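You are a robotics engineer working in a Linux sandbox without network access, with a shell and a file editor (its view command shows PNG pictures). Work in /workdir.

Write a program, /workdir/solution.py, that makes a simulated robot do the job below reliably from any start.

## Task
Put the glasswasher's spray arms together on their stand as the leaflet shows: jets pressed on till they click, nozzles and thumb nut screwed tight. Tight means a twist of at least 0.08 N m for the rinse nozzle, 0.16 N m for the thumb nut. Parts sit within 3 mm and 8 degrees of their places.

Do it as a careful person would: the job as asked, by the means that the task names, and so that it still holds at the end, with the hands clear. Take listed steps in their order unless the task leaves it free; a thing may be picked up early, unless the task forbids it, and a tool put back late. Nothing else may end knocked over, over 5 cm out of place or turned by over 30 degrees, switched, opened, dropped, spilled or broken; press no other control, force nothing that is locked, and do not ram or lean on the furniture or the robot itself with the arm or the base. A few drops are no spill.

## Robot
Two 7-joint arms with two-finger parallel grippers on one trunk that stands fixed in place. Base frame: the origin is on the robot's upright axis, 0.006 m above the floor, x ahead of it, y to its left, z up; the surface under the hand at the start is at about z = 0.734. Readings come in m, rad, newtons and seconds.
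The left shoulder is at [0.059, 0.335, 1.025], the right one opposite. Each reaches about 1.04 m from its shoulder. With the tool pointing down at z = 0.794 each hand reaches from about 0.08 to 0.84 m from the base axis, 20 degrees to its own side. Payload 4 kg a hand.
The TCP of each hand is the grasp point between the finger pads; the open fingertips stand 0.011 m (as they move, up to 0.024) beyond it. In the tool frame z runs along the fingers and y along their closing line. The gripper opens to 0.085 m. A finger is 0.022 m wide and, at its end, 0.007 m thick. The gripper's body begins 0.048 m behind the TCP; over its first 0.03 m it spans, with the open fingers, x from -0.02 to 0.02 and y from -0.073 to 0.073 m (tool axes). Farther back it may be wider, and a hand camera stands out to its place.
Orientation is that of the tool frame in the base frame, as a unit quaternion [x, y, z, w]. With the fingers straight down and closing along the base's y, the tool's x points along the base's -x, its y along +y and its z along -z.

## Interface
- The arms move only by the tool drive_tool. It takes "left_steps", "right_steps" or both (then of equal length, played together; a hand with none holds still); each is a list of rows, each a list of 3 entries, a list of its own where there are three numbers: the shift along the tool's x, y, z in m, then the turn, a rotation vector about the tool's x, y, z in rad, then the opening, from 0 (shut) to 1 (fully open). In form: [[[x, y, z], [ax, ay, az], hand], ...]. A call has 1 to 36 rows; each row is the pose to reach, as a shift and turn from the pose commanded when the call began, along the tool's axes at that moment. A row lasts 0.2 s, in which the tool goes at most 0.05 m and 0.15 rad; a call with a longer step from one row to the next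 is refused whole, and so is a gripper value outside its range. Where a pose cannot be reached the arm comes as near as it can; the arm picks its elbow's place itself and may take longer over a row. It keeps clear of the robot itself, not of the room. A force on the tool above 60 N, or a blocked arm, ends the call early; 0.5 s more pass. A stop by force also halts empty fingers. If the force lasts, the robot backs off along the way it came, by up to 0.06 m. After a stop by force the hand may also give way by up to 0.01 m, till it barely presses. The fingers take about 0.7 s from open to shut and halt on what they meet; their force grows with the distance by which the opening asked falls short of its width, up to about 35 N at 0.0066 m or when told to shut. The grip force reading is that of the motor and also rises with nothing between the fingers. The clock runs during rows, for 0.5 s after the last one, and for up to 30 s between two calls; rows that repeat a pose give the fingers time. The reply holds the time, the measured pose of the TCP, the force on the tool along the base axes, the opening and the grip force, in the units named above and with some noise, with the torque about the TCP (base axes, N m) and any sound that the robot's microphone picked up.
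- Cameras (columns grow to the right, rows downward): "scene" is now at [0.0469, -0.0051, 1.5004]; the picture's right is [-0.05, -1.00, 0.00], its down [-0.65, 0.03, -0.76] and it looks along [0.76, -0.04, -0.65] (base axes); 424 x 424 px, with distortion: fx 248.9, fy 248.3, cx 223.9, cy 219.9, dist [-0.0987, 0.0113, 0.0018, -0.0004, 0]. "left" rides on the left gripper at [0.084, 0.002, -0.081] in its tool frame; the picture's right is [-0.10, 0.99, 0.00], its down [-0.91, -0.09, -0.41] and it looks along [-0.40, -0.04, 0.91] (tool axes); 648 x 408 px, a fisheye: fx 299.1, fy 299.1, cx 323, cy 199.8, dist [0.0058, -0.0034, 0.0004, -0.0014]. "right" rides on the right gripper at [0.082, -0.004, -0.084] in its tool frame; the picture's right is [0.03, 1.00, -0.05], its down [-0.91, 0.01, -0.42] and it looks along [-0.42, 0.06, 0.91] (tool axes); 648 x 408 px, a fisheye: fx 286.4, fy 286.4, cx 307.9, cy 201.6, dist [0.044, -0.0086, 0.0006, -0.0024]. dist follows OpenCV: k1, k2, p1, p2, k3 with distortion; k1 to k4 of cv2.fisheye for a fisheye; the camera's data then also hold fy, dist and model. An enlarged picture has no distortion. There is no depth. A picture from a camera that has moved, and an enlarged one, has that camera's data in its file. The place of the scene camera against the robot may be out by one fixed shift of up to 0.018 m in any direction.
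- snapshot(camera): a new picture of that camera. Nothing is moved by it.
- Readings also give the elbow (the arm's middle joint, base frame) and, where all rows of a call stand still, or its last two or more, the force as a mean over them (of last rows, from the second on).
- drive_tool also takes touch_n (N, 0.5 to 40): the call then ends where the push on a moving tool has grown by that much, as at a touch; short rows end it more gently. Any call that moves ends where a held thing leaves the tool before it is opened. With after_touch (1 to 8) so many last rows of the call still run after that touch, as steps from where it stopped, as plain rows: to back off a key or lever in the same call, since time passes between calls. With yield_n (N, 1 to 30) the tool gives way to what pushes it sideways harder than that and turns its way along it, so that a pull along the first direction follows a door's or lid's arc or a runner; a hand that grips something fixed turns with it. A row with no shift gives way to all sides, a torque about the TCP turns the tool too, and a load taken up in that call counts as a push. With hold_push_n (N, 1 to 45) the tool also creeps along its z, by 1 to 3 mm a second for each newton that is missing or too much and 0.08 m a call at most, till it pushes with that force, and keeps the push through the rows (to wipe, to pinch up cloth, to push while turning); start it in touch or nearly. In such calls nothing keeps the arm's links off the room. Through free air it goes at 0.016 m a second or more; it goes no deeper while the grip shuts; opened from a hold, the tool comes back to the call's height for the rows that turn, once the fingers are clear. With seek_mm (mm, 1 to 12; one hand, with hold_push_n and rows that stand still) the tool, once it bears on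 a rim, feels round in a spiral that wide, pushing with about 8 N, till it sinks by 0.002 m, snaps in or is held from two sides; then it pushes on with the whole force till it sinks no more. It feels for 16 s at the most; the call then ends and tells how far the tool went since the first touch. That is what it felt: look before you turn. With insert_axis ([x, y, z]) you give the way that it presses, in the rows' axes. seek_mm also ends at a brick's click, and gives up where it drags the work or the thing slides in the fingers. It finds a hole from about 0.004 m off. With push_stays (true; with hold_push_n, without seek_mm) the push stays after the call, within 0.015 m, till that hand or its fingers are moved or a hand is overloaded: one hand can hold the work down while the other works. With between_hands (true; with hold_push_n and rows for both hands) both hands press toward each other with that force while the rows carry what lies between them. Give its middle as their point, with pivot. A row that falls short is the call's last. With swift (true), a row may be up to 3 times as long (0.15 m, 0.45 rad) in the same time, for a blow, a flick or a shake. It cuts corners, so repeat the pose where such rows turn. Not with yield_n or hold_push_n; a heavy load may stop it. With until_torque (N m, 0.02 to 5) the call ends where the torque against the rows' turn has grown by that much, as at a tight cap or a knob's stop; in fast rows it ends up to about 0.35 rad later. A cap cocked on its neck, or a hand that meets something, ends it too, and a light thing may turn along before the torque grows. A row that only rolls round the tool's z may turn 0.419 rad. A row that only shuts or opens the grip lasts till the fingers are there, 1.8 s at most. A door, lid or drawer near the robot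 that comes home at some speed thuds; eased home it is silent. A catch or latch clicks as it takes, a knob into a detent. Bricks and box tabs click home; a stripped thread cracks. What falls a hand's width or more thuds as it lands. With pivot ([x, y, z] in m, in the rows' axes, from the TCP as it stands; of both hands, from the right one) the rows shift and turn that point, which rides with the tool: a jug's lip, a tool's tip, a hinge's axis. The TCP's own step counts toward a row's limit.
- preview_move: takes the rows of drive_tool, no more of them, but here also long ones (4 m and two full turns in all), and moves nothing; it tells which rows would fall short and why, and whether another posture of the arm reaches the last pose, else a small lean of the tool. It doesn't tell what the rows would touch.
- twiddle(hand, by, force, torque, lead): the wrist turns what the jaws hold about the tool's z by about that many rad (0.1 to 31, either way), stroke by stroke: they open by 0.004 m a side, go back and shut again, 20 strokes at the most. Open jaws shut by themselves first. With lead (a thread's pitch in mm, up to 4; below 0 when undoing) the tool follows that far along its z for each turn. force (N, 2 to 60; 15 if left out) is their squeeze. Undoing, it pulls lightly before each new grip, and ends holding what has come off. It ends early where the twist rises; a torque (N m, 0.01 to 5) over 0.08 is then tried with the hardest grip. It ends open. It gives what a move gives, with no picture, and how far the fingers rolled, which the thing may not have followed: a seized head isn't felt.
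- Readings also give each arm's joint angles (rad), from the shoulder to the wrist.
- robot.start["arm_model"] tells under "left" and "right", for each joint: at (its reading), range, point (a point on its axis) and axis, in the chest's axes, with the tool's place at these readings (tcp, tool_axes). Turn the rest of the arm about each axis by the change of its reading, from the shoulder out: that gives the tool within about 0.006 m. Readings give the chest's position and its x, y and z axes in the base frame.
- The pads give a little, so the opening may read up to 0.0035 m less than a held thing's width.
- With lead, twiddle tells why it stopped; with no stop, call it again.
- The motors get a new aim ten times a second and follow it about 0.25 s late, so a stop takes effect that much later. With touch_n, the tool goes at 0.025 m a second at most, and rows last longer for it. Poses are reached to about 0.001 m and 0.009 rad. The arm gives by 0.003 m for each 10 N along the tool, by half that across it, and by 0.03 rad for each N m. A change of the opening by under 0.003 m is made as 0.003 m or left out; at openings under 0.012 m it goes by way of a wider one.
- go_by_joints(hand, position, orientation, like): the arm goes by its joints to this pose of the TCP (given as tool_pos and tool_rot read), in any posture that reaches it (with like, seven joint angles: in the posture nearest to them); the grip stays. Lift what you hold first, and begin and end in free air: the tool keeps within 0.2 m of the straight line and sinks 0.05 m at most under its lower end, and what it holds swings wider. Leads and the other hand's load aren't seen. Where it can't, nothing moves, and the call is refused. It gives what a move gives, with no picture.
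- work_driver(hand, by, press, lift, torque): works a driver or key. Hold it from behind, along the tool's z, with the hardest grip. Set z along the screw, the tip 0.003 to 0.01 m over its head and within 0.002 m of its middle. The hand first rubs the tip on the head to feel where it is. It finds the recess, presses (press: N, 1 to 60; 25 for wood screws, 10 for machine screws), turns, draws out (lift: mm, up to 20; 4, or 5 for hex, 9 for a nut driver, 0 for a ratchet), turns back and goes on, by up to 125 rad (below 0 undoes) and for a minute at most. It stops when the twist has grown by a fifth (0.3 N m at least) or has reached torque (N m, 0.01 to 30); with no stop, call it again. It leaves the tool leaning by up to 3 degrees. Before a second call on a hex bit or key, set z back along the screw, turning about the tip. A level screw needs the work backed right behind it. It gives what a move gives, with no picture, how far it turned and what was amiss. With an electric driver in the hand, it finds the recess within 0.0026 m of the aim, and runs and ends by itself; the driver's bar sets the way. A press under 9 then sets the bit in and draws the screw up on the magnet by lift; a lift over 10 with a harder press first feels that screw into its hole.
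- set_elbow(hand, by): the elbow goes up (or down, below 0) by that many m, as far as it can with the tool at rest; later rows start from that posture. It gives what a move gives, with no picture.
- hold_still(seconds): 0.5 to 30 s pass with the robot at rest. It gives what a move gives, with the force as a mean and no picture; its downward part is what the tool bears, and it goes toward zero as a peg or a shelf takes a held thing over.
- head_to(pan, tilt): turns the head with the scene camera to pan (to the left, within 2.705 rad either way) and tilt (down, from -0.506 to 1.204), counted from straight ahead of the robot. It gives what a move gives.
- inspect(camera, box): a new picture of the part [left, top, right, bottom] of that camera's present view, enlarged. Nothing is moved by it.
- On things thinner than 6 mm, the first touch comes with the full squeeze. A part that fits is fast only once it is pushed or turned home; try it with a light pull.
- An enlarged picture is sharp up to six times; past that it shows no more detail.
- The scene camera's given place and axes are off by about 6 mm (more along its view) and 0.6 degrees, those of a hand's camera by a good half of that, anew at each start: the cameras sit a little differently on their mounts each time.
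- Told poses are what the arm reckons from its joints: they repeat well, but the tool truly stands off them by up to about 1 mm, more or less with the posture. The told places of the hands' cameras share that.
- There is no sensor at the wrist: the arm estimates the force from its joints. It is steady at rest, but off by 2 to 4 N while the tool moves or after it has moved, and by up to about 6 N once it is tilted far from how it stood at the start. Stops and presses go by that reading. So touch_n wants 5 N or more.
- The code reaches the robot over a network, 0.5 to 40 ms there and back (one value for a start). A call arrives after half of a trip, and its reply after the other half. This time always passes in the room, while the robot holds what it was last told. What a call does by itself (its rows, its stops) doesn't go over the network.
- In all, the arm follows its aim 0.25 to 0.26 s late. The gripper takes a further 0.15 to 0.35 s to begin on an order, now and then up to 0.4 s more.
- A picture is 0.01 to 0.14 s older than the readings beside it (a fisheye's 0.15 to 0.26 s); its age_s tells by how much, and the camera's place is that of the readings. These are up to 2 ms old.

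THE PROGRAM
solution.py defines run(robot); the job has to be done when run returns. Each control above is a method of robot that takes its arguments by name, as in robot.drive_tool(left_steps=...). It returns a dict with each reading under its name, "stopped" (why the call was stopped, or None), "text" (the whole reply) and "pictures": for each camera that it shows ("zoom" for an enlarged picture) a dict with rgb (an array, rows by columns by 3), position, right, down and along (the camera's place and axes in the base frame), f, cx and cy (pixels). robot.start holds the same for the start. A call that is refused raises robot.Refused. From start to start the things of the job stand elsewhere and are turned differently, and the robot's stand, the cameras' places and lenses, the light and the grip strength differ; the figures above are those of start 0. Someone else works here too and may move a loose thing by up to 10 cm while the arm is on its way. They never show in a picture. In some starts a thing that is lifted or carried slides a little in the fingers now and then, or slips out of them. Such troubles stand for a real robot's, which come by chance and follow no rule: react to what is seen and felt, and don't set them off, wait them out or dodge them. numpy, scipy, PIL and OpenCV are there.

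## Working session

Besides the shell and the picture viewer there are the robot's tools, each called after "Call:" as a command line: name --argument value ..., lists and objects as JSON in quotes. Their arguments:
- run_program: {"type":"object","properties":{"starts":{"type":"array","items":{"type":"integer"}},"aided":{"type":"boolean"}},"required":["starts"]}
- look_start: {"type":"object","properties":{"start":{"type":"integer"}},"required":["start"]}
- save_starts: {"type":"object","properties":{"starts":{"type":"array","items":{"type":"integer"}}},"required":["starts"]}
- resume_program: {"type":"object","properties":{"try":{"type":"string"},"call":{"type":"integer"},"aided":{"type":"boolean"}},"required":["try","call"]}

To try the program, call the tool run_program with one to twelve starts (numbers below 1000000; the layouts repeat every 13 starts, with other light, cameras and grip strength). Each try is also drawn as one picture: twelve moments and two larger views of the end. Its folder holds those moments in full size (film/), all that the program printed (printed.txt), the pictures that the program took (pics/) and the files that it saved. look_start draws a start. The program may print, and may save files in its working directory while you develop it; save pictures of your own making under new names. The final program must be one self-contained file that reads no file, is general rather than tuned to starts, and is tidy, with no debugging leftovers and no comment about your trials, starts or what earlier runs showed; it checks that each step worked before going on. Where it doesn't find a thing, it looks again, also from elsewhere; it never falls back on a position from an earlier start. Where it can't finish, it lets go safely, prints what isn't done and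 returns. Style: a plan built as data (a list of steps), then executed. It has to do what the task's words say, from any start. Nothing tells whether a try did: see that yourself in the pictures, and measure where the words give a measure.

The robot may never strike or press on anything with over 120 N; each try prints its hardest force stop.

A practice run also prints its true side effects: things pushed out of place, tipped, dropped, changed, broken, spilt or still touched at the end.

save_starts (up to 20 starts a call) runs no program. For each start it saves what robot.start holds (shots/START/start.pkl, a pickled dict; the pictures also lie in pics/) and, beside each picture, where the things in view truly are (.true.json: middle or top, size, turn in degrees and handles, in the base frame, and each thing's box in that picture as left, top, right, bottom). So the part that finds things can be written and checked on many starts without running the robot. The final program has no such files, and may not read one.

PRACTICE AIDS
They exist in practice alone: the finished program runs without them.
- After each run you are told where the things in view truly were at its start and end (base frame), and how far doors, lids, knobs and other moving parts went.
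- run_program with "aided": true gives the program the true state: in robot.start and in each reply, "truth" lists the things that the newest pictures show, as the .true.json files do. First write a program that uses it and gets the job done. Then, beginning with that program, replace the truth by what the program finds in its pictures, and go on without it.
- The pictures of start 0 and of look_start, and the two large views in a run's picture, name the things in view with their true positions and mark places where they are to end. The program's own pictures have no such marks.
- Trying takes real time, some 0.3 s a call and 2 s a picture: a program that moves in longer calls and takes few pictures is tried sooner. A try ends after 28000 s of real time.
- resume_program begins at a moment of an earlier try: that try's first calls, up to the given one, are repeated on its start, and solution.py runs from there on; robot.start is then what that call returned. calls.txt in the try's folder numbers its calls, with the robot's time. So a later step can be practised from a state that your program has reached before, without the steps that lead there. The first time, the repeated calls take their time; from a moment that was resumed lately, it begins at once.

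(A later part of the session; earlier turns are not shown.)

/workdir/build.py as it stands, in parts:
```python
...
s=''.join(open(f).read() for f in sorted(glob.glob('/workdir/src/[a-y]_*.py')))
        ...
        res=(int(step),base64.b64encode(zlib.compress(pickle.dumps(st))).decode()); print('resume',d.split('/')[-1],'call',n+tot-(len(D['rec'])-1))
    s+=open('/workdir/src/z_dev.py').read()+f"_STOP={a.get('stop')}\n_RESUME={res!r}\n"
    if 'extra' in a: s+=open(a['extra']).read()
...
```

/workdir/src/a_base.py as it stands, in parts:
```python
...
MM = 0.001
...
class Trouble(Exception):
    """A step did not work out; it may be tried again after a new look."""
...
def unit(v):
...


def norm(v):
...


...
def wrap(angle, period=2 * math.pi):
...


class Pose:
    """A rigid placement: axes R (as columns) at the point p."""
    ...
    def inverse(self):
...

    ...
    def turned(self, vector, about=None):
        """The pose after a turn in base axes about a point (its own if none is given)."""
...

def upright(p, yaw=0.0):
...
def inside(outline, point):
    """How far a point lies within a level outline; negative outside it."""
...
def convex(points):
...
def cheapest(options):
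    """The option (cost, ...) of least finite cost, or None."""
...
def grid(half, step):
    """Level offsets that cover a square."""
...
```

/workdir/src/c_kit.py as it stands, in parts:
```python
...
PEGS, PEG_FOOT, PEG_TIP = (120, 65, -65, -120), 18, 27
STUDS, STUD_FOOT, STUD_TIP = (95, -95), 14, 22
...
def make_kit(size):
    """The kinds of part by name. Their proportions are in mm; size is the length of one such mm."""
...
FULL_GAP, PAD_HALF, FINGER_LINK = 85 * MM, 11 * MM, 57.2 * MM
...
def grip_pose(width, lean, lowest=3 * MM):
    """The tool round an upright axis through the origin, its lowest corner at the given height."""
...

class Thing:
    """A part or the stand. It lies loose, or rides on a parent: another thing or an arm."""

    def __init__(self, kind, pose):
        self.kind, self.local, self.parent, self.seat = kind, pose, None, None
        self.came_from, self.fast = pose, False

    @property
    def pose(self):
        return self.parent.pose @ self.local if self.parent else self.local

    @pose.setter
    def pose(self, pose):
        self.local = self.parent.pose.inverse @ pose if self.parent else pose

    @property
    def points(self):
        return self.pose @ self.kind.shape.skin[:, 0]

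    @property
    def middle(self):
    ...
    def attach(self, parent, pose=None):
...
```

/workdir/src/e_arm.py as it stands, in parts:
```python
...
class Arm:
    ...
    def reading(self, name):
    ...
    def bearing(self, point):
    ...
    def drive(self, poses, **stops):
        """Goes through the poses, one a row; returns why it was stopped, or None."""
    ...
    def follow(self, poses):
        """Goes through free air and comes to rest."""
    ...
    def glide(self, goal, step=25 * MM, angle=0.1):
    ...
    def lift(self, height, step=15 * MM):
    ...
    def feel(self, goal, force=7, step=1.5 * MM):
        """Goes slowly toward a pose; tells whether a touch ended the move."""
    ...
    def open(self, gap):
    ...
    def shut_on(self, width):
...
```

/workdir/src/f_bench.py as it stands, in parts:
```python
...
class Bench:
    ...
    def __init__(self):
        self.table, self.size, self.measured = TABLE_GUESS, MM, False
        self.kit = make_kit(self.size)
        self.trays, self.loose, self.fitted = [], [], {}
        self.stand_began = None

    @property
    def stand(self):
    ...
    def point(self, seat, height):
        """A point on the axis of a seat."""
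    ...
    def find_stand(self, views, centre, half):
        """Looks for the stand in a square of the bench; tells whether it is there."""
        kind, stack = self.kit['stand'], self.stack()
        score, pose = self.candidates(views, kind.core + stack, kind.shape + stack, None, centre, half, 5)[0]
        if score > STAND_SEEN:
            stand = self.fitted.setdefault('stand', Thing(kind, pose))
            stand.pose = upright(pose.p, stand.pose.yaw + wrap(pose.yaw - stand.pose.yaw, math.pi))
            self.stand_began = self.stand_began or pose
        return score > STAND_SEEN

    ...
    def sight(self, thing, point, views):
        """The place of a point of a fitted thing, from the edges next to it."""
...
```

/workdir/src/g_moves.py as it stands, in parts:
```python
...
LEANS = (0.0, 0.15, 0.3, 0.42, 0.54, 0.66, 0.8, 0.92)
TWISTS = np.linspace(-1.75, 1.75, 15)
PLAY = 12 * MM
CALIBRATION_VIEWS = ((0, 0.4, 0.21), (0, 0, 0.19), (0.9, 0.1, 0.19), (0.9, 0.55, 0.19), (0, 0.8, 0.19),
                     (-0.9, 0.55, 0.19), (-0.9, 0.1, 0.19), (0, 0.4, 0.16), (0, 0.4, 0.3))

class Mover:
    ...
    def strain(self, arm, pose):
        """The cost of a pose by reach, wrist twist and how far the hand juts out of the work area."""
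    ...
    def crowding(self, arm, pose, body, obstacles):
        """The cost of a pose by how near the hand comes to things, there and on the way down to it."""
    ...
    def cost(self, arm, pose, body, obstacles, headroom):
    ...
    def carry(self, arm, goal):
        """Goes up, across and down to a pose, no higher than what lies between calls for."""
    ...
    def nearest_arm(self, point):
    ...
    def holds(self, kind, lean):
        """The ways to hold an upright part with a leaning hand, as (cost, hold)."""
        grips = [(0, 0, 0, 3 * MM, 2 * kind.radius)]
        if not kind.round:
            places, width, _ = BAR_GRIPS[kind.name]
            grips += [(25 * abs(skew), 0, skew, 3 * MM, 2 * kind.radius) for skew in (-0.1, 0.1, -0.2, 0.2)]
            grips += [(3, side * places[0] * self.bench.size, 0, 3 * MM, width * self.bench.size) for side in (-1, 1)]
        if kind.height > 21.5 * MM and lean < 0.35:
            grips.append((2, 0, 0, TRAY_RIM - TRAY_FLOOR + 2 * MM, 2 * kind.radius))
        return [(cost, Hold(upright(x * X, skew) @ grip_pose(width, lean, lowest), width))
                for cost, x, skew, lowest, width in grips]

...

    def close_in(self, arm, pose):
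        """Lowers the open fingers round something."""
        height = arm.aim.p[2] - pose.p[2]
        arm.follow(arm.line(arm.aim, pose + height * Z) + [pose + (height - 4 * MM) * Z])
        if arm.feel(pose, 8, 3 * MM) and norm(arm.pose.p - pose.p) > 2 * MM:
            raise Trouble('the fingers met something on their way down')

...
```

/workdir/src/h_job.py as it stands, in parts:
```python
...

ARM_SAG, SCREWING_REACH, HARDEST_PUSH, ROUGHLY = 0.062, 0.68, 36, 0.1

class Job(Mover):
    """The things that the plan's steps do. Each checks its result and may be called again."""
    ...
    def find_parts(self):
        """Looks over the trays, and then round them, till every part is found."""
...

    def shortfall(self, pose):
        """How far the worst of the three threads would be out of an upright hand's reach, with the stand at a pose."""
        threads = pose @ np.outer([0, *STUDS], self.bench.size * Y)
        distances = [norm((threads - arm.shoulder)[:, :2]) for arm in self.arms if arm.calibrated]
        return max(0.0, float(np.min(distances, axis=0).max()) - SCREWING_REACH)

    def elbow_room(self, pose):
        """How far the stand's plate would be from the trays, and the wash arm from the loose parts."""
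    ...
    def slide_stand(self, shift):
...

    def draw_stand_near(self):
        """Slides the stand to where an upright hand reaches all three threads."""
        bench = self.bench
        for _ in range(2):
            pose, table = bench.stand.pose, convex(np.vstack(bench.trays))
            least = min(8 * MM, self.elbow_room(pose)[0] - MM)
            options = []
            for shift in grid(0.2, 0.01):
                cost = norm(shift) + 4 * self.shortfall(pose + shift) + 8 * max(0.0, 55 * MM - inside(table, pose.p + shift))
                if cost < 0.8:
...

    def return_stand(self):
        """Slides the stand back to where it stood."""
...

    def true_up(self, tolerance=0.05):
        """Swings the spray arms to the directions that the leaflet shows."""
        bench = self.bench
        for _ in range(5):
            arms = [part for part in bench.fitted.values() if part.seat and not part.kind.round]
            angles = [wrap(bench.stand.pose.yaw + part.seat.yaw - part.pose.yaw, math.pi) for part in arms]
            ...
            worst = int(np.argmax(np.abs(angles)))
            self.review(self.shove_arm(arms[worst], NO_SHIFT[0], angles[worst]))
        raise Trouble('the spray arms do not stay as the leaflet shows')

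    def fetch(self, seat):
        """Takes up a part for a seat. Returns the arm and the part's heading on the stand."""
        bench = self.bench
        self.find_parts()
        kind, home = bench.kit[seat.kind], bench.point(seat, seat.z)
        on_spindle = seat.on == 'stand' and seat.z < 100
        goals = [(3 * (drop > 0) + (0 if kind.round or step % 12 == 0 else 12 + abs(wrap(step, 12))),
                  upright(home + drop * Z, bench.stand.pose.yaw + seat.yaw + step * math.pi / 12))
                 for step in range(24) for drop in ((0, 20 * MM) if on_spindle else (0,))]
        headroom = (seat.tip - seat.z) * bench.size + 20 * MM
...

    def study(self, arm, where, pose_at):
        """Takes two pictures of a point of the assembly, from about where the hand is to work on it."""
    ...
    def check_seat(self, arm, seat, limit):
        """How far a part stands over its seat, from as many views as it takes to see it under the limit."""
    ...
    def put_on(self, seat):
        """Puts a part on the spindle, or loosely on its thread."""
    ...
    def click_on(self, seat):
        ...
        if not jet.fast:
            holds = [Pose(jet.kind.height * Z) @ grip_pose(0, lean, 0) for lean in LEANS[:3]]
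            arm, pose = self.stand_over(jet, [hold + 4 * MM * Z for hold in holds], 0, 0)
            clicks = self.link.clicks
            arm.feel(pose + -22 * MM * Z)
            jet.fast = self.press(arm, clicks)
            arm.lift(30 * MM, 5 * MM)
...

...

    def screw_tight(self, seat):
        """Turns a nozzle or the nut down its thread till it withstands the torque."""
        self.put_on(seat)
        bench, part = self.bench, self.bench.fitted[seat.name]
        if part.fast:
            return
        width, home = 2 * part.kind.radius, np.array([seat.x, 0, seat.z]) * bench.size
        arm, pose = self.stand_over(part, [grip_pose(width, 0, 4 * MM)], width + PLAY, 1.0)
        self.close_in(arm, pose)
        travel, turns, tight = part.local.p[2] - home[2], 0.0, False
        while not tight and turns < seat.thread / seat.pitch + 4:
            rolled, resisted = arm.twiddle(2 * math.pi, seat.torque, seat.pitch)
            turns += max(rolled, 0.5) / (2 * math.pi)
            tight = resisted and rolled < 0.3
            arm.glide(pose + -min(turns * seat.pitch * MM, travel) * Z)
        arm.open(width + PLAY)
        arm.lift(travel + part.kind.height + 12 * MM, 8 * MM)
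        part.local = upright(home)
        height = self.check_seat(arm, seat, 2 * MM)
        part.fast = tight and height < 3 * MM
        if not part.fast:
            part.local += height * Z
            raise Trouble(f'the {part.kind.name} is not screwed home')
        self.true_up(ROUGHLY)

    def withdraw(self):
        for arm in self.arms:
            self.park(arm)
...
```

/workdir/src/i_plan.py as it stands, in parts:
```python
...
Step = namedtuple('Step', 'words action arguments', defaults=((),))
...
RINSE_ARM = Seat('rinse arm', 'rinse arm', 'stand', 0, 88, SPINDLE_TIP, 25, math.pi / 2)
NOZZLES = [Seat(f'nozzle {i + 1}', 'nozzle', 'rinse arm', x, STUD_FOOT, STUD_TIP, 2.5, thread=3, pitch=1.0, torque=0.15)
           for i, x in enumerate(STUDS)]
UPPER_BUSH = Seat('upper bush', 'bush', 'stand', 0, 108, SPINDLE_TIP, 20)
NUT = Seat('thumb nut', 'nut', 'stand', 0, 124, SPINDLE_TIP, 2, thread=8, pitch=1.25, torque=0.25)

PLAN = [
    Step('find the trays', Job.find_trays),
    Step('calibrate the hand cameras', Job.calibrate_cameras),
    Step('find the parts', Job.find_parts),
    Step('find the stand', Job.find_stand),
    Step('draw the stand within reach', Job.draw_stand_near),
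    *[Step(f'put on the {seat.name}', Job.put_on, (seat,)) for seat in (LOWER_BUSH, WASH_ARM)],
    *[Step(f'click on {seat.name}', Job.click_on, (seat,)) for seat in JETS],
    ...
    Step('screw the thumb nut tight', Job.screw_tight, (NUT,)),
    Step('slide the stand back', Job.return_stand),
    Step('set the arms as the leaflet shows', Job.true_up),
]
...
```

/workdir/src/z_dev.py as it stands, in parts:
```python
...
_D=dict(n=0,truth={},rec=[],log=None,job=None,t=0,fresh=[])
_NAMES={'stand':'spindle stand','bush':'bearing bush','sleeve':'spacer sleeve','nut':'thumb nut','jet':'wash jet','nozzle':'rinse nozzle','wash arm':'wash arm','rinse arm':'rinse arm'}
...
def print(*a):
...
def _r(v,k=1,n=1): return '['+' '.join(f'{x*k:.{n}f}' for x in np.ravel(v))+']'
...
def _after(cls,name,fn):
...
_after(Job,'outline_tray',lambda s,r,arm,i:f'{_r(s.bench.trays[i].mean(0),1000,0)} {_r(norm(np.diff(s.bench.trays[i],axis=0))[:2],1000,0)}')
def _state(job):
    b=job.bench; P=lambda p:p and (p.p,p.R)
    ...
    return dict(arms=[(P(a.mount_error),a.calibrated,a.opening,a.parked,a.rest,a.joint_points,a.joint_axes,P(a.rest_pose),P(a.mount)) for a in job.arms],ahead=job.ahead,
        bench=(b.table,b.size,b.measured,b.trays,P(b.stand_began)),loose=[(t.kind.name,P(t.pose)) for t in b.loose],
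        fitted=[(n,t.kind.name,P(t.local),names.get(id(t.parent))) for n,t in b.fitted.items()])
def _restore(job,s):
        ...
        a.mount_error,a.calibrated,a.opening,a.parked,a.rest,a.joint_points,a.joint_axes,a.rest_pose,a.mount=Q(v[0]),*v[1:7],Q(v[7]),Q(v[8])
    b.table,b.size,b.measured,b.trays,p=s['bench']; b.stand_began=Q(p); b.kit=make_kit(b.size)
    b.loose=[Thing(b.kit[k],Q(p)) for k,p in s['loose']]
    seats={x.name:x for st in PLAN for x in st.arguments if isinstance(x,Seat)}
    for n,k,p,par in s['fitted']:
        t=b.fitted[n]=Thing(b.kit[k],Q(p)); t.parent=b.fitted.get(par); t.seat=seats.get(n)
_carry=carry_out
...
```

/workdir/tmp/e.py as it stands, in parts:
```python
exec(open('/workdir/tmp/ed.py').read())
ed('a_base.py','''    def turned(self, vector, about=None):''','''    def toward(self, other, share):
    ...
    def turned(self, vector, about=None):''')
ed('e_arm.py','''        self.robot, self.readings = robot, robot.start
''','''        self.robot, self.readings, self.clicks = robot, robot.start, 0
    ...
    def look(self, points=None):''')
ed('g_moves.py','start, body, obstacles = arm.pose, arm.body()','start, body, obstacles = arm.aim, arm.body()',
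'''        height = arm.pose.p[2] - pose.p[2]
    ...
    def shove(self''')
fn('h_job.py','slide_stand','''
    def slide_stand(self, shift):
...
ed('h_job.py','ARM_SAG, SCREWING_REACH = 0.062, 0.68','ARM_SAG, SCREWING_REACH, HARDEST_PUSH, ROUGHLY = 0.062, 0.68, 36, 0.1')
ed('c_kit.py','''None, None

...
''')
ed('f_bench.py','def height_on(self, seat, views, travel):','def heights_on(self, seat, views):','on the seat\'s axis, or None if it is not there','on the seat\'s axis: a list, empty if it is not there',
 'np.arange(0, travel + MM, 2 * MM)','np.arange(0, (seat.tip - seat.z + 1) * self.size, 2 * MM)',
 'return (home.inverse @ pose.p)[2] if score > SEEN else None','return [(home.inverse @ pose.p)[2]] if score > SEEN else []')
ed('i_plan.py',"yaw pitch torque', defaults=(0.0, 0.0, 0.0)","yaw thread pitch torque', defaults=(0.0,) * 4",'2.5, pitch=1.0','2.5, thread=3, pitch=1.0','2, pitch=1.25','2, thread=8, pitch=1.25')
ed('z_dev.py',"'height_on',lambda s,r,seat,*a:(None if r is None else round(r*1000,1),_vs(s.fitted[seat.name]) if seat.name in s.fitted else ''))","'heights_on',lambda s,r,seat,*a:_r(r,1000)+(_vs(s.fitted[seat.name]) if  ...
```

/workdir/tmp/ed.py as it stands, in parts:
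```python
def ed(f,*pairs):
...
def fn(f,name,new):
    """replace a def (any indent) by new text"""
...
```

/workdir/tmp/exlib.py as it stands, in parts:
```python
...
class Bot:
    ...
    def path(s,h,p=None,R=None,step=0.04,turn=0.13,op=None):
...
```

```bash
cd /workdir && mkdir -p old && cp -r src old/src_ctx3
cat > tmp/e1.py <<'E'
exec(open('/workdir/tmp/ed.py').read())
fn('e_arm.py','twiddle','')
ed('e_arm.py','''    @property
    def empty(self):''','''    @property
    def load(self):
        return np.array([self.reading('contact_force'), self.reading('ft_torque')])

    @property
    def empty(self):''')
ed('g_moves.py','''    def close_in(self, arm, pose):''','''    def choose_stance(self, part, hold_at, gap, turns):
        """The hand and grip for working on a fitted part that needs so many turns.

        Returns the arm, its pose reckoned from the part's top, and how far it can swing clockwise from there.
        """
        obstacles, home, options = self.bench.obstacles(part), self.bench.point(part.seat, part.seat.z), []
        for arm, lean in itertools.product(self.arms, LEANS):
            body, yaws = arm.body(gap), arm.bearing(home) + np.linspace(-1.5, 1.5, 31)
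            costs = np.array([self.cost(arm, upright(home, yaw) @ hold_at(lean), body, obstacles, 35 * MM)
                              for yaw in yaws])
            if turns and part.seat.x:
                costs[abs(wrap(yaws - part.parent.pose.yaw, math.pi)) > ALONG_THE_ARM] = math.inf
            effort = 3 * lean + 0.3 * arm.parked + 30 * (not arm.calibrated)
            for last, first in itertools.combinations(range(len(yaws)), 2):
                swing = min(yaws[first] - yaws[last], LONGEST_STROKE)
                options.append((effort + costs[last:first + 1].mean() + 3 * turns / swing, arm, lean, yaws[first], swing))
        if not cheapest(options):
            raise Trouble(f'no hand can get at the {part.kind.name}')
        _, arm, lean, yaw, swing = cheapest(options)
        return arm, upright(-part.kind.height * Z, yaw) @ hold_at(lean), swing

    def close_in(self, arm, pose):''',
'PLAY = 12 * MM\n','PLAY = 12 * MM\nLONGEST_STROKE, ALONG_THE_ARM = 2.4, 0.95\n')
fn('h_job.py','return_stand','')
fn('h_job.py','shortfall','''
    def shortfall(self, pose):
        """How far the farthest peg or stud would be out of easy reach, with the stand at a pose."""
        seats = pose @ (np.vstack([np.outer(PEGS, X), np.outer(STUDS, Y)]) * self.bench.size)
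        distances = [norm((seats - arm.shoulder)[:, :2]) for arm in self.arms if arm.calibrated]
        return float(np.min(distances, axis=0).max()) - EASY_REACH
''')
fn('h_job.py','draw_stand_near','''
    def keep_stand_near(self):
        """Slides the stand nearer if it has been moved out of reach."""
        bench = self.bench
        pose, table = bench.stand.pose, convex(np.vstack(bench.trays))
        if self.shortfall(pose) < 30 * MM:
            return
        least, options = min(8 * MM, self.elbow_room(pose)[0] - MM), []
        for shift in grid(0.12, 0.01):
            plate, blade = self.elbow_room(pose + shift)
            if min(plate, self.elbow_room(pose + shift / 2)[0]) > least:
                lacks = np.array([2 * self.shortfall(pose + shift), 4 * (55 * MM - inside(table, pose.p + shift)),
                                  25 * MM - plate, 50 * MM - blade])
                options.append((norm(shift) + 2 * lacks.clip(min=0).sum(), shift))
        if norm(cheapest(options)[1]) > 15 * MM:
            self.slide_stand(cheapest(options)[1])
''')
ed('h_job.py','ARM_SAG, SCREWING_REACH, HARDEST_PUSH, ROUGHLY = 0.062, 0.68, 36, 0.1','ARM_SAG, EASY_REACH, HARDEST_PUSH, ROUGHLY = 0.062, 0.82, 36, 0.1',
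'''        self.find_parts()
        kind, home''','''        self.find_parts()
        self.keep_stand_near()
        kind, home''',
'''            holds = [Pose(jet.kind.height * Z) @ grip_pose(0, lean, 0) for lean in LEANS[:3]]
            arm, pose = self.stand_over(jet, [hold + 4 * MM * Z for hold in holds], 0, 0)
            clicks = self.link.clicks
            arm.feel(pose + -22 * MM * Z)
''','''            arm, hold, _ = self.choose_stance(jet, lambda lean: push_pose(lean, jet.kind.height + 4 * MM), 0, 0)
            top = self.stand_over(arm, jet, hold, 0)
            clicks = self.link.clicks
            arm.feel(hold + (top - 22 * MM * Z))
''')
fn('h_job.py','stand_over','''
    def stand_over(self, arm, part, hold, gap):
        """Takes a hand over a fitted part; returns the middle of the part's top."""
        top = part.kind.height * Z
        arm.open(FULL_GAP / 2)
        views = self.study(arm, lambda: part.pose @ top, lambda point: hold + point)
        seen = self.bench.sight(part, part.pose @ top, views)
        arm.open(gap)
        self.carry(arm, hold + (seen + top + 2 * MM * Z))
        return seen

    def stroke(self, arm, part, axis, swing, sink):
        """Turns a part clockwise in a light grip, which slips when it is home, and swings back open."""
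        start, width = arm.aim, 2 * part.kind.radius
        shares = np.linspace(0, 1, math.ceil(swing / 0.135) + 1)
        arm.opening = width - 4 * MM
        arm.follow([start.turned(-share * swing * Z, axis) + -share * sink * Z for share in shares])
        if arm.reading('gripper_force') < 6:
            raise Trouble(f'the {part.kind.name} is not between the fingers')
        arm.opening = width + 9 * MM
        arm.follow([arm.aim] + [start.turned(-share * swing * Z, axis) + -sink * Z for share in shares[-2::-1]])

    def try_twist(self, arm, part, axis):
        """Turns a part a little in the hardest grip; returns the torque that it withstood.

        On a spray arm, which turns freely, the torque also shows as a sideways force.
        """
        start, width = arm.aim, 2 * part.kind.radius
        arm.shut_on(width)
        arm.drive([start.turned(-angle * Z, axis) for angle in (0.08, 0.16, 0.24)])
        wound = arm.load
        arm.open(width + 9 * MM)
        force, torque = wound - arm.load
        arm.glide(start)
        if part.seat.x:
            torque = (torque + np.cross(force, axis - self.bench.stand.pose.p)) / 2
        return torque[2]
''')
fn('h_job.py','screw_tight','''
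    def screw_tight(self, seat):
        """Turns a nozzle or the nut down its thread till it withstands well over the torque asked for."""
        self.put_on(seat)
        bench, part = self.bench, self.bench.fitted[seat.name]
        if part.fast:
            return
        home, gap = np.array([seat.x, 0, seat.z]) * bench.size, 2 * part.kind.radius + PLAY
        travel, lead = max(0.0, part.local.p[2] - home[2]), seat.pitch * bench.size
        arm, hold, swing = self.choose_stance(part, lambda lean: grip_pose(gap - PLAY, lean, 4 * MM), gap, travel / lead + 1)
        top = self.stand_over(arm, part, hold, gap)
        self.close_in(arm, hold + top)
        sink, tight = lead * swing / (2 * math.pi), False
        for sunk in np.arange(0, travel + 2.5 * lead, sink):
            self.stroke(arm, part, hold + (top - min(sunk, travel) * Z), top, swing, np.clip(travel - sunk, 0, sink))
            if sunk + sink > travel + 0.2 * lead and self.try_twist(arm, part, top) > 1.7 * seat.torque:
                tight = True
                break
        arm.lift(travel + part.kind.height + 12 * MM, 8 * MM)
        part.local = upright(home)
        height = self.check_seat(arm, seat, 2 * MM)
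        part.fast = tight and height < 3 * MM
        if not part.fast:
            part.local += height * Z
            raise Trouble(f'the {part.kind.name} is not screwed home')
        self.true_up(ROUGHLY)
''')
ed('h_job.py','def stroke(self, arm, part, axis, swing, sink):','def stroke(self, arm, part, start, axis, swing, sink):',
'''        start, width = arm.aim, 2 * part.kind.radius
        shares = np.linspace(0, 1, math.ceil(swing / 0.135) + 1)
''','''        width, shares = 2 * part.kind.radius, np.linspace(0, 1, math.ceil(swing / 0.13) + 1)
''')
ed('c_kit.py','''class Thing:''','''def push_pose(lean, lowest):
    """The shut tool with the lowest part of its fingertips over the origin."""
    return grip_pose(0, lean, lowest) + (6 * MM if lean else 0) * math.cos(2 * lean) * X


class Thing:''')
ed('f_bench.py',"        self.stand_began = None\n","","            self.stand_began = self.stand_began or pose\n","")
ed('i_plan.py',"    Step('draw the stand within reach', Job.draw_stand_near),\n","","    Step('slide the stand back', Job.return_stand),\n","","torque=0.15","torque=0.08","torque=0.25","torque=0.16")
ed('z_dev.py',"b.trays,P(b.stand_began))","b.trays,None)"," b.stand_began=Q(p);","","names.get(id(t.parent))) for","names.get(id(t.parent)),t.fast) for","for n,k,p,par in s['fitted']:","for n,k,p,par,*fast in s['fitted']:","t.seat=seats.get(n)","t.seat=seats.get(n); t.fast=fast[0] if fast else k=='jet'",
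"def _state(job):","""_after(Mover,'choose_stance',lambda s,r,*a:f'{r[0].side} lean {math.acos(min(1,-r[1].R[2,2])):.2f} swing {r[2]:.1f}')
def _py(thing):
    c=[t for t in _D['fresh'] if t['name']==_NAMES[thing.kind.name]]
    return c and (lambda t:f"{_r(t['centre'],1000)} yaw {t['yaw']} tilt {t['tilt']}")(min(c,key=lambda t:norm(np.array(t['centre'])-thing.middle)))
_after(Job,'stroke',lambda s,r,arm,p,*a:f'{_py(p)} | {_py(p.parent)} q3 {arm.reading("joint angles")[2]:.2f}')
def _tw(s,r,arm,p,axis):
    a,b=[e for _,_,e in _D['rec'][-3:-1]]; d=lambda k:np.array(a[arm.side+k])-b[arm.side+k]
    return f'{r:.2f} dT {d("_ft_torque")[2]:.2f} dF {np.cross(d("_contact_force"),axis-s.bench.stand.pose.p)[2]:.2f} grip {a[arm.side+"_gripper_force"]} {_py(p)} | {_py(p.parent)}'
_after(Job,'try_twist',_tw)
def _state(job):""")
E
python3 tmp/e1.py && ./build.py && cat tmp/dev.py; ls tmp; grep -o "q3=[-0-9.]*" runs/027*/log.txt | sort -t= -k2 -n | sed -n '1p;$p'; nproc
```

```text
1808 lines
import glob,pickle,sys,time
sys.path.insert(0,'/workdir/tmp')
from mont import mont
for _f in sorted(glob.glob('/workdir/src/[a-y]_*.py')): exec(compile(open(_f).read(),_f,'exec'))
np.set_printoptions(precision=4,suppress=True,linewidth=180)
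def draw(view,items,crop=True,up=1):
    im=np.ascontiguousarray(view.raw if hasattr(view,'raw') else view.rgb).astype(np.uint8); im=cv2.resize(im,None,fx=up,fy=up,interpolation=cv2.INTER_CUBIC); allp=[]
    for k,(sh,po) in enumerate(items):
        px=(view.trace(sh,po)[1]+0.5)*up-0.5; allp+=list(px)
        for u,v in px: cv2.circle(im,(int(round(u*16)),int(round(v*16))),16,[(255,0,0),(255,0,255),(0,255,255),(255,128,0)][k%4],-1,cv2.LINE_AA,4)
    if crop and allp:
        a=np.array(allp); c=(a.min(0)+a.max(0))/2; h=(a.max(0)-a.min(0)).max()/2+20
        im=cv2.getRectSubPix(im,(int(2*h),int(2*h)),tuple(map(float,c)))
    return im
def truth(e,name,near=None):
    c=[t for t in e['truth'] if t['name']==name]
    if near is not None: c.sort(key=lambda t:np.linalg.norm(np.array(t['centre'])[:2]-near[:2]))
    t=c[0]; return upright([*t['centre'][:2],t['foot_top_z'][0]],np.radians(t['yaw']))
def toolpose(e):
    r=e['read']; h=e['cam']; return Pose(r[h+'_tool_pos'],Rotation.from_quat(r[h+'_tool_rot']).as_matrix())
a.png
b.png
dev.py
e.py
e1.py
ed.py
exlib.py
fix0.pkl
last.sh
lg.sh
mont.py
replay.py
scenes.png
summ.py
summ.txt
t.py
t1.py
t2.py
t3.py
t4.py
t5.py
t6.py
v.py
x.py
q3=0.01
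q3=1.19
2
```

```bash
cd /workdir && grep -o "q3=[-0-9.]*" runs/027*/log.txt | cut -d= -f2 | uniq | head -60 | tr '\n' ' '; echo; ls shots/1 shots/1/pics; python3 -c "
import json
t=json.load(open('/workdir/shots/1/pics/000_scene.true.json'))
print(type(t)); 
for x in (t if isinstance(t,list) else t['things']): print({k:v for k,v in x.items() if k!='box'})" | cut -c1-230
```

```text
0.02 0.10 0.08 0.10 0.09 0.08 1.19 0.08 1.18 0.08 1.19 0.07 1.18 0.08 1.19 1.18 0.09 1.19 0.08 1.19 0.09 1.18 0.08 1.18 0.08 1.19 0.07 0.06 1.19 0.04 0.05 1.19 0.05 1.17 0.06 1.19 0.05 1.17 0.06 1.19 1.18 0.05 1.18 0.06 0.28 0.29 0.04 0.30 0.03 0.28 0.27 0.01 0.02 0.26 0.28 0.03 0.02 0.01 0.02 0.01 
shots/1:
pics
start.pkl

shots/1/pics:
000_left.json
000_left.png
000_left.true.json
000_right.json
000_right.png
000_right.true.json
000_scene.json
000_scene.png
000_scene.true.json
<class 'dict'>
{'name': 'spindle stand', 'centre': [0.724, -0.079, 0.812], 'size': [0.139, 0.111, 0.126], 'yaw': -85.0, 'tilt': 0, 'foot_top_z': [0.749, 0.875]}
{'name': 'bearing bush', 'centre': [0.556, -0.307, 0.759], 'size': [0.03, 0.028, 0.013], 'yaw': 52.0, 'tilt': 0, 'foot_top_z': [0.753, 0.766]}
{'name': 'wash arm', 'centre': [0.679, 0.3, 0.765], 'size': [0.259, 0.044, 0.025], 'yaw': 169.0, 'tilt': 0, 'foot_top_z': [0.753, 0.778]}
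{'name': 'spacer sleeve', 'centre': [0.727, -0.329, 0.767], 'size': [0.023, 0.022, 0.028], 'yaw': -76.0, 'tilt': 0, 'foot_top_z': [0.753, 0.781]}
{'name': 'rinse arm', 'centre': [0.694, -0.472, 0.763], 'size': [0.218, 0.032, 0.02], 'yaw': -172.0, 'tilt': 0, 'foot_top_z': [0.753, 0.773]}
{'name': 'bearing bush', 'centre': [0.554, -0.382, 0.759], 'size': [0.03, 0.028, 0.013], 'yaw': -163.0, 'tilt': 0, 'foot_top_z': [0.753, 0.766]}
{'name': 'wash jet', 'centre': [0.763, 0.207, 0.761], 'size': [0.017, 0.017, 0.017], 'yaw': -121.0, 'tilt': 0, 'foot_top_z': [0.753, 0.769]}
{'name': 'wash jet', 'centre': [0.671, -0.36, 0.761], 'size': [0.017, 0.017, 0.017], 'yaw': -62.0, 'tilt': 0, 'foot_top_z': [0.753, 0.769]}
{'name': 'wash jet', 'centre': [0.648, 0.17, 0.761], 'size': [0.017, 0.017, 0.017], 'yaw': 170.0, 'tilt': 0, 'foot_top_z': [0.753, 0.769]}
{'name': 'wash jet', 'centre': [0.758, 0.141, 0.761], 'size': [0.017, 0.017, 0.017], 'yaw': 121.0, 'tilt': 0, 'foot_top_z': [0.753, 0.769]}
{'name': 'rinse nozzle', 'centre': [0.658, -0.294, 0.762], 'size': [0.019, 0.019, 0.019], 'yaw': -162.0, 'tilt': 0, 'foot_top_z': [0.753, 0.772]}
{'name': 'rinse nozzle', 'centre': [0.633, 0.232, 0.762], 'size': [0.019, 0.019, 0.019], 'yaw': -63.0, 'tilt': 0, 'foot_top_z': [0.753, 0.772]}
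{'name': 'thumb nut', 'centre': [0.717, -0.388, 0.762], 'size': [0.031, 0.031, 0.018], 'yaw': -127.0, 'tilt': 0, 'foot_top_z': [0.753, 0.771]}
{'name': 'parts tray', 'centre': [0.694, 0.234, 0.756], 'size': [0.253, 0.303, 0.013], 'yaw': -94.0, 'tilt': 0, 'foot_top_z': [0.749, 0.762]}
{'name': 'parts tray', 'centre': [0.68, -0.388, 0.756], 'size': [0.253, 0.303, 0.013], 'yaw': -84.0, 'tilt': 0, 'foot_top_z': [0.749, 0.762]}
```

```bash
cd /workdir && cat > tmp/world.py <<'E'
exec(open('/workdir/tmp/dev.py').read())
import json
NM={'spindle stand':'stand','bearing bush':'bush','spacer sleeve':'sleeve','thumb nut':'nut','wash jet':'jet','rinse nozzle':'nozzle','wash arm':'wash arm','rinse arm':'rinse arm'}
def things_of(k):
    T=[]
    for f in sorted(glob.glob(f'/workdir/shots/{k}/pics/*.true.json'))[::-1]:
        for t in json.load(open(f))['things']:
            if not any(u['name']==t['name'] and u['centre']==t['centre'] for u in T): T.append(t)
    return T
def world(k):
    class R: start=pickle.load(open(f'/workdir/shots/{k}/start.pkl','rb'))
    job=Job(R); b=job.bench; T=things_of(k)
    st=[t for t in T if t['name']=='spindle stand'][0]; wa=[t for t in T if t['name']=='wash arm'][0]
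    b.size=wa['size'][0]/280; b.kit=make_kit(b.size); b.table=st['foot_top_z'][0]; b.measured=True
    for t in T:
        if 'centre' not in t: continue
        p=upright([*t['centre'][:2],t['foot_top_z'][0]],np.radians(t['yaw']))
        if t['name']=='parts tray': b.trays.append(p@(np.array([(1,-1,1),(1,1,1),(-1,1,1),(-1,-1,1)])*t['size']/[2,2,1]))
        elif t['name']=='spindle stand': b.fitted['stand']=Thing(b.kit['stand'],p)
        elif t['name'] in NM: b.loose.append(Thing(b.kit[NM[t['name']]],p))
    for a in job.arms: a.parked=True
    for t in b.trays: job.nearest_arm(t.mean(0)).calibrated=True
    return job
E
cat > tmp/p1.py <<'E'
exec(open('/workdir/tmp/world.py').read())
shift=np.array([float(x) for x in sys.argv[1].split(',')]+[0])
for k in map(int,sys.argv[2:]):
    job=world(k); b=job.bench; out=[]; b.stand.pose+=shift; job.find_parts=lambda *a:0
    def slide(s): out.append(f'SLIDE{s[:2].round(2)}'); b.stand.pose+=s
    job.slide_stand=slide
    def pick(arm,part,hold,*a): job.got=(arm,part,hold)
    job.pick=pick; t0=time.time(); sf=job.shortfall(b.stand.pose)
    for st in PLAN:
        if not st.arguments: continue
        seat=st.arguments[0]
        try:
            if seat.name not in b.fitted:
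                if not any(p.kind.name==seat.kind for p in b.loose): out.append('-'); part=Thing(b.kit[seat.kind],Pose())
                else:
                    arm,yaw=job.fetch(seat); _,part,hold=job.got; b.loose.remove(part)
                    out.append(f"{seat.kind[:2]}{arm.side[0].upper()}{math.acos(min(1,-hold.pose.R[2,2])):.1f}"+('' if part.kind.round else f'/{np.degrees(wrap(yaw-seat.yaw,np.pi)):.0f}'))
                part.attach(b.fitted[seat.on],upright(b.point(seat,seat.z),b.stand.pose.yaw+seat.yaw)); part.seat=seat; b.fitted[seat.name]=part
            else:
                part=b.fitted[seat.name]; w=2*part.kind.radius
                arm,h,sw=job.choose_stance(part,lambda l:grip_pose(w,l,4*MM),w+PLAY,seat.thread/seat.pitch+1)
                out.append(f"[{arm.side[0].upper()}{math.acos(min(1,-h.R[2,2])):.1f} {sw:.1f}]")
        except Trouble as e: out.append(str(e)); break
    print(k,f'{sf:.2f}',' '.join(out).replace('0.','.'),f'{time.time()-t0:.0f}s')
E
python3 tmp/p1.py 0,0 0 1 2 3 4 5 6 7 8 9 10 11 12
```

```text
0 0.00 buR.5 waL.4/0 jeL.7 jeL.4 jeL.2 jeL.2 slR.3 riR.3/0 noR.4 noR.2 [R.8 1.8] [R.0 1.8] buR.3 nuR.3 [R.3 2.4] 10s
1 -0.03 buR.7 waL.7/0 jeR.2 jeL.4 jeL.3 jeL.2 slR.3 riR.2/0 noR.4 noL.3 [R.7 1.7] [R.0 1.8] buR.2 nuR.2 [R.3 2.4] 8s
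2 -0.03 buR.7 waL.7/0 jeL.3 jeL.3 jeL.2 jeL.2 slR.2 riR.2/0 noR.4 noR.2 [R.7 1.4] [L.0 1.8] buR.2 nuR.2 [R.2 2.4] 10s
3 -0.04 buR.5 waR.7/0 jeR.2 jeL.5 jeL.3 jeL.3 slR.2 riR.2/0 noR.4 noR.2 [R.5 1.4] [R.0 1.8] buR.2 nuR.2 [R.2 2.4] 9s
4 -0.06 buR.5 waL.7/0 jeR.2 jeL.3 jeL.2 jeL.2 slR.3 riR.2/0 noR.3 noL.2 [R.7 1.5] [L.0 1.8] buR.2 nuR.2 [R.2 2.4] 9s
5 0.01 buR.9 waL.9/-30 jeR.2 jeR.9 jeR.9 jeR.9 slR.9 riR.4/0 noR.9 noR.9 [R.9 1.1] [R.9 1.2] buR.8 nuR.4 [R.9 2.4] 7s
6 0.06 SLIDE[-.02  .09] buL.9 waL.5/0 jeL.8 jeL.5 jeL.2 jeL.2 slL.9 riR.9/0 noL.9 noL.9 [L.9 1.7] [L.0 1.8] buL.9 nuL.9 [L.4 2.4] 7s
7 -0.03 buR.7 no hand can take a wash arm to its place 1s
8 -0.15 buR.8 waR.9/0 jeR.5 jeR.9 jeR.9 jeR.8 slR.5 riR.3/0 noR.9 - [R.9 1.1] [R.7 1.5] buR.7 nuR.7 [R.9 2.1] 7s
9 -0.20 buR.5 waR.8/0 jeR.8 jeR.9 jeR.9 - slR.7 riR.4/0 noR.7 noR.5 [R.9 1.0] [R.5 1.1] buR.7 nuR.5 [R.7 2.4] 5s
10 -0.16 buR.7 waR.9/-30 jeR.4 jeR.5 jeR.9 jeR.8 slR.8 riR.4/0 noR.9 noR.9 [R.9 1.4] [R.5 1.8] buR.0 nuR.5 [R.9 2.2] 7s
11 -0.05 buR.5 waL.7/0 jeR.2 jeR.2 jeL.3 jeL.2 slR.4 riR.2/0 noR.3 noR.2 [R.7 1.6] [R.0 1.8] buR.2 nuR.2 [R.2 2.4] 8s
12 -0.05 buR.7 waR.9/0 jeR.2 jeR.3 jeR.9 jeR.9 slR.7 riR.3/0 noR.9 noR.9 [R.9 1.2] [R.7 1.4] buR.5 nuR.3 [R.9 2.4] 8s
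```

```bash
cd /workdir && python3 -c "
exec(open('/workdir/tmp/world.py').read())
import os
for l in range(13):
    print(l,[(k,len([t for t in things_of(k) if t['name'] in NM]),len([t for t in things_of(k) if t['name']=='parts tray'])) for k in (l,l+13,l+26) if os.path.exists(f'shots/{k}/start.pkl')])
print([t for t in things_of(5) if 'tray' in t['name']])
"
```

```text
0 [(0, 13, 2), (13, 13, 2), (26, 13, 1)]
1 [(1, 13, 2), (14, 13, 2), (27, 13, 2)]
2 [(2, 13, 2), (15, 13, 2), (28, 13, 1)]
3 [(3, 13, 2), (16, 13, 2), (29, 13, 2)]
4 [(4, 13, 2), (17, 13, 2), (30, 13, 1)]
5 [(5, 13, 1), (18, 13, 1), (31, 13, 2)]
6 [(6, 13, 1), (19, 13, 2), (32, 13, 2)]
7 [(7, 13, 2), (33, 13, 2)]
8 [(8, 12, 1), (21, 13, 2)]
9 [(9, 12, 1), (22, 12, 1)]
10 [(10, 13, 1), (23, 12, 1)]
11 [(11, 13, 2), (24, 13, 2)]
12 [(12, 13, 1), (25, 13, 2)]
[{'name': 'parts tray', 'centre': [0.692, -0.314, 0.757], 'size': [0.274, 0.316, 0.014], 'yaw': -92.0, 'tilt': 0, 'foot_top_z': [0.749, 0.764], 'box': [243, 209, 312, 261]}]
```

```bash
cd /workdir && python3 - <<'E'
s=open('tmp/world.py').read()
s=s.replace("    for a in job.arms: a.parked","""    if len(b.trays)==1:
        P=np.vstack([p.points for p in b.loose if inside(b.trays[0],p.pose.p)<0]); c=cv2.boxPoints(cv2.minAreaRect(np.float32(P[:,:2]))); m=c.mean(0)
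        b.trays.append(np.c_[c+0.04*unit(c-m),[b.table+0.015]*4])
    for a in job.arms: a.parked""")
open('tmp/world.py','w').write(s)
E
python3 tmp/p1.py 0,0 31 19 32 33 21 9 10 25; python3 -c "
exec(open('/workdir/tmp/world.py').read())
for t in things_of(7):
    if t['name'] in ('wash arm','spindle stand','parts tray'): print(t)
"
```

```text
31 -0.02 buR.7 waL.5/30 jeR.2 jeL.3 jeL.3 jeL.3 slR.3 riR.3/0 noR.4 noL.2 [L.8 1.8] [L.0 1.8] buR.3 nuR.3 [L.4 2.4] 13s
19 -0.04 buR.5 waL.5/15 jeL.4 jeR.3 jeL.3 jeL.3 slR.3 riR.2/0 noR.3 noR.2 [R.5 1.4] [R.0 1.7] buR.2 nuR.2 [R.2 2.4] 8s
32 -0.04 buR.5 waL.5/15 jeL.4 jeR.3 jeL.3 jeL.3 slR.3 riR.2/0 noR.3 noR.2 [R.5 1.4] [R.0 1.7] buR.2 nuR.2 [R.2 2.4] 7s
33 -0.03 buR.7 no hand can take a wash arm to its place 0s
21 -0.15 buR.5 waR.5/0 jeR.2 jeR.2 jeR.3 jeR.2 slR.3 riR.0/0 noR.3 noR.2 [R.5 1.8] [R.0 1.8] buR.2 nuR.2 [R.0 2.4] 7s
9 -0.20 buR.7 waR.7/0 jeR.2 jeR.2 jeR.3 - slR.2 riR.2/0 noR.2 noR.2 [R.0 1.6] [R.0 1.4] buR.0 nuR.2 [R.0 2.4] 6s
10 -0.16 buR.5 waR.5/0 jeR.2 jeR.2 jeR.2 jeR.2 slR.3 riR.2/0 noR.3 noR.4 [R.0 1.8] [R.0 1.8] buR.0 nuR.2 [R.0 2.4] 6s
25 -0.05 buR.5 waR.7/0 jeR.2 jeR.2 jeL.4 jeL.4 slR.4 riR.2/0 noR.3 noL.3 [R.5 1.3] [L.2 1.8] buR.2 nuR.2 [R.2 2.4] 8s
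{'name': 'spindle stand', 'centre': [0.725, -0.052, 0.813], 'size': [0.161, 0.129, 0.146], 'yaw': -127.0, 'tilt': 0, 'foot_top_z': [0.74, 0.886], 'box': [184, 185, 230, 227]}
{'name': 'wash arm', 'centre': [0.654, 0.292, 0.759], 'size': [0.3, 0.051, 0.029], 'yaw': 14.0, 'tilt': 0, 'foot_top_z': [0.745, 0.774], 'box': [117, 200, 131, 256]}
{'name': 'parts tray', 'centre': [0.711, -0.389, 0.748], 'size': [0.257, 0.301, 0.015], 'yaw': -87.0, 'tilt': 0, 'foot_top_z': [0.74, 0.755], 'box': [248, 183, 324, 238]}
{'name': 'parts tray', 'centre': [0.684, 0.206, 0.748], 'size': [0.257, 0.301, 0.015], 'yaw': -71.0, 'tilt': 0, 'foot_top_z': [0.74, 0.755], 'box': [112, 189, 186, 258]}
```

```bash
cd /workdir && cat > tmp/p2.py <<'E'
exec(open('/workdir/tmp/world.py').read())
job=world(7); b=job.bench; part=[p for p in b.loose if p.kind.name=='wash arm'][0]; arm=job.arms[1]; ob=b.obstacles(part)
for p in b.loose:
    q=part.pose.inverse@p.pose.p
    if norm(q)<.2: print(p.kind.name,q)
print(part.pose.inverse@b.trays[1])
for lean in (0,.3,.54,.8):
    for c,h in job.holds(part.kind,lean):
        po=part.pose@h.pose; print(lean,c,h.pose.p,'%.1f %.1f'%(job.strain(arm,po),job.crowding(arm,po,arm.body(h.width+PLAY),ob)),end=' | ') if c in(0,3,2) else 0
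    print()
E
python3 tmp/p2.py
```

```text
wash arm [0. 0. 0.]
jet [ 0.0675 -0.1302  0.    ]
jet [-0.0397 -0.089   0.    ]
jet [-0.0203 -0.1475  0.    ]
jet [ 0.0573 -0.1751  0.    ]
[[-0.1304 -0.2318  0.01  ]
 [ 0.1694 -0.2056  0.01  ]
 [ 0.147   0.0504  0.01  ]
 [-0.1528  0.0242  0.01  ]]
0 0 [0.    0.    0.023] 0.1 inf | 0 3 [-0.0471  0.      0.0265] 0.1 inf | 0 3 [0.0471 0.     0.0265] 0.0 0.0 | 0 2 [0.    0.    0.033] 0.1 0.6 | 
0.3 0 [-0.0035  0.      0.0253] 0.1 inf | 0.3 3 [-0.0517  0.      0.0287] 0.1 inf | 0.3 3 [0.0426 0.     0.0287] 0.0 0.0 | 0.3 2 [-0.0035  0.      0.0353] 0.1 0.8 | 
0.54 0 [-0.0062  0.      0.0258] 0.1 inf | 0.54 3 [-0.0551  0.      0.0288] 0.1 inf | 0.54 3 [0.0392 0.     0.0288] 0.0 0.1 | 
0.8 0 [-0.0086  0.      0.0248] 0.1 inf | 0.8 3 [-0.0583  0.      0.0273] 0.1 inf | 0.8 3 [0.036  0.     0.0273] 0.1 1.6 | 
```

```bash
cd /workdir && cat > tmp/e1.py <<'E'
exec(open('/workdir/tmp/ed.py').read())
ed('h_job.py',"goals = [(3 * (drop > 0) + (0 if kind.round or step % 12 == 0 else 12 + abs(wrap(step, 12))),","goals = [(150 * drop + (0 if kind.round or step % 12 == 0 else 8 + abs(wrap(step, 12))),",
"((0, 20 * MM) if on_spindle","((0, 20 * MM, 35 * MM) if on_spindle",
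"NO_SHIFT[0], angles[worst]))","NO_SHIFT[0], np.clip(angles[worst], -0.8, 0.8)))","""        for _ in range(5):
            arms = [""","""        for _ in range(7):
            arms = [""")
ed('g_moves.py',"""        if kind.height > 21.5 * MM and lean < 0.35:
            grips.append((2, 0,""","""        if kind.height > 21.5 * MM:
            grips.append((2 + 20 * lean ** 2, 0,""")
E
python3 tmp/e1.py; python3 tmp/p1.py 0,0 7 33;  python3 tmp/p1.py 0.1,0 0 7 31 25; ./build.py
```

```text
7 -0.03 buR.7 waR.7/0 jeL.3 jeL.3 jeL.3 jeL.3 slR.4 riR.3/0 noR.4 noR.2 [L.9 1.6] [L.0 1.8] buR.3 nuR.3 [R.4 2.4] 13s
33 -0.03 buR.7 waR.7/0 jeL.3 jeL.3 jeL.3 jeL.3 slR.4 riR.3/0 noR.4 noR.2 [L.9 1.6] [L.0 1.8] buR.3 nuR.3 [R.4 2.4] 9s
0 0.09 SLIDE[-.09 -.03] buR.5 waL.4/0 jeL.7 jeR.4 jeL.3 jeL.2 slR.4 riR.3/0 noR.4 noR.2 [R.8 1.8] [R.0 1.8] buR.3 nuR.3 [R.3 2.4] 11s
7 0.07 SLIDE[-.07  .01] buR.7 waR.7/0 jeL.3 jeL.3 jeL.4 jeL.4 slR.4 riR.4/0 noR.4 noR.2 [L.9 1.4] [L.2 1.8] buR.3 nuR.3 [R.5 2.2] 8s
31 0.07 SLIDE[-.06 -.04] buR.7 waL.5/45 jeR.2 jeL.3 jeL.3 jeL.3 slR.3 riR.4/0 noR.5 noL.2 [L.8 1.4] [L.2 1.8] buR.3 nuR.3 [R.5 2.2] 9s
25 0.05 SLIDE[-.05 -.01] buR.5 waR.7/0 jeR.2 jeR.2 jeL.5 jeR.4 slR.4 riR.3/0 noR.5 noL.3 [R.8 1.3] [R.0 1.6] buR.3 nuR.3 [R.4 2.4] 9s
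1808 lines
```

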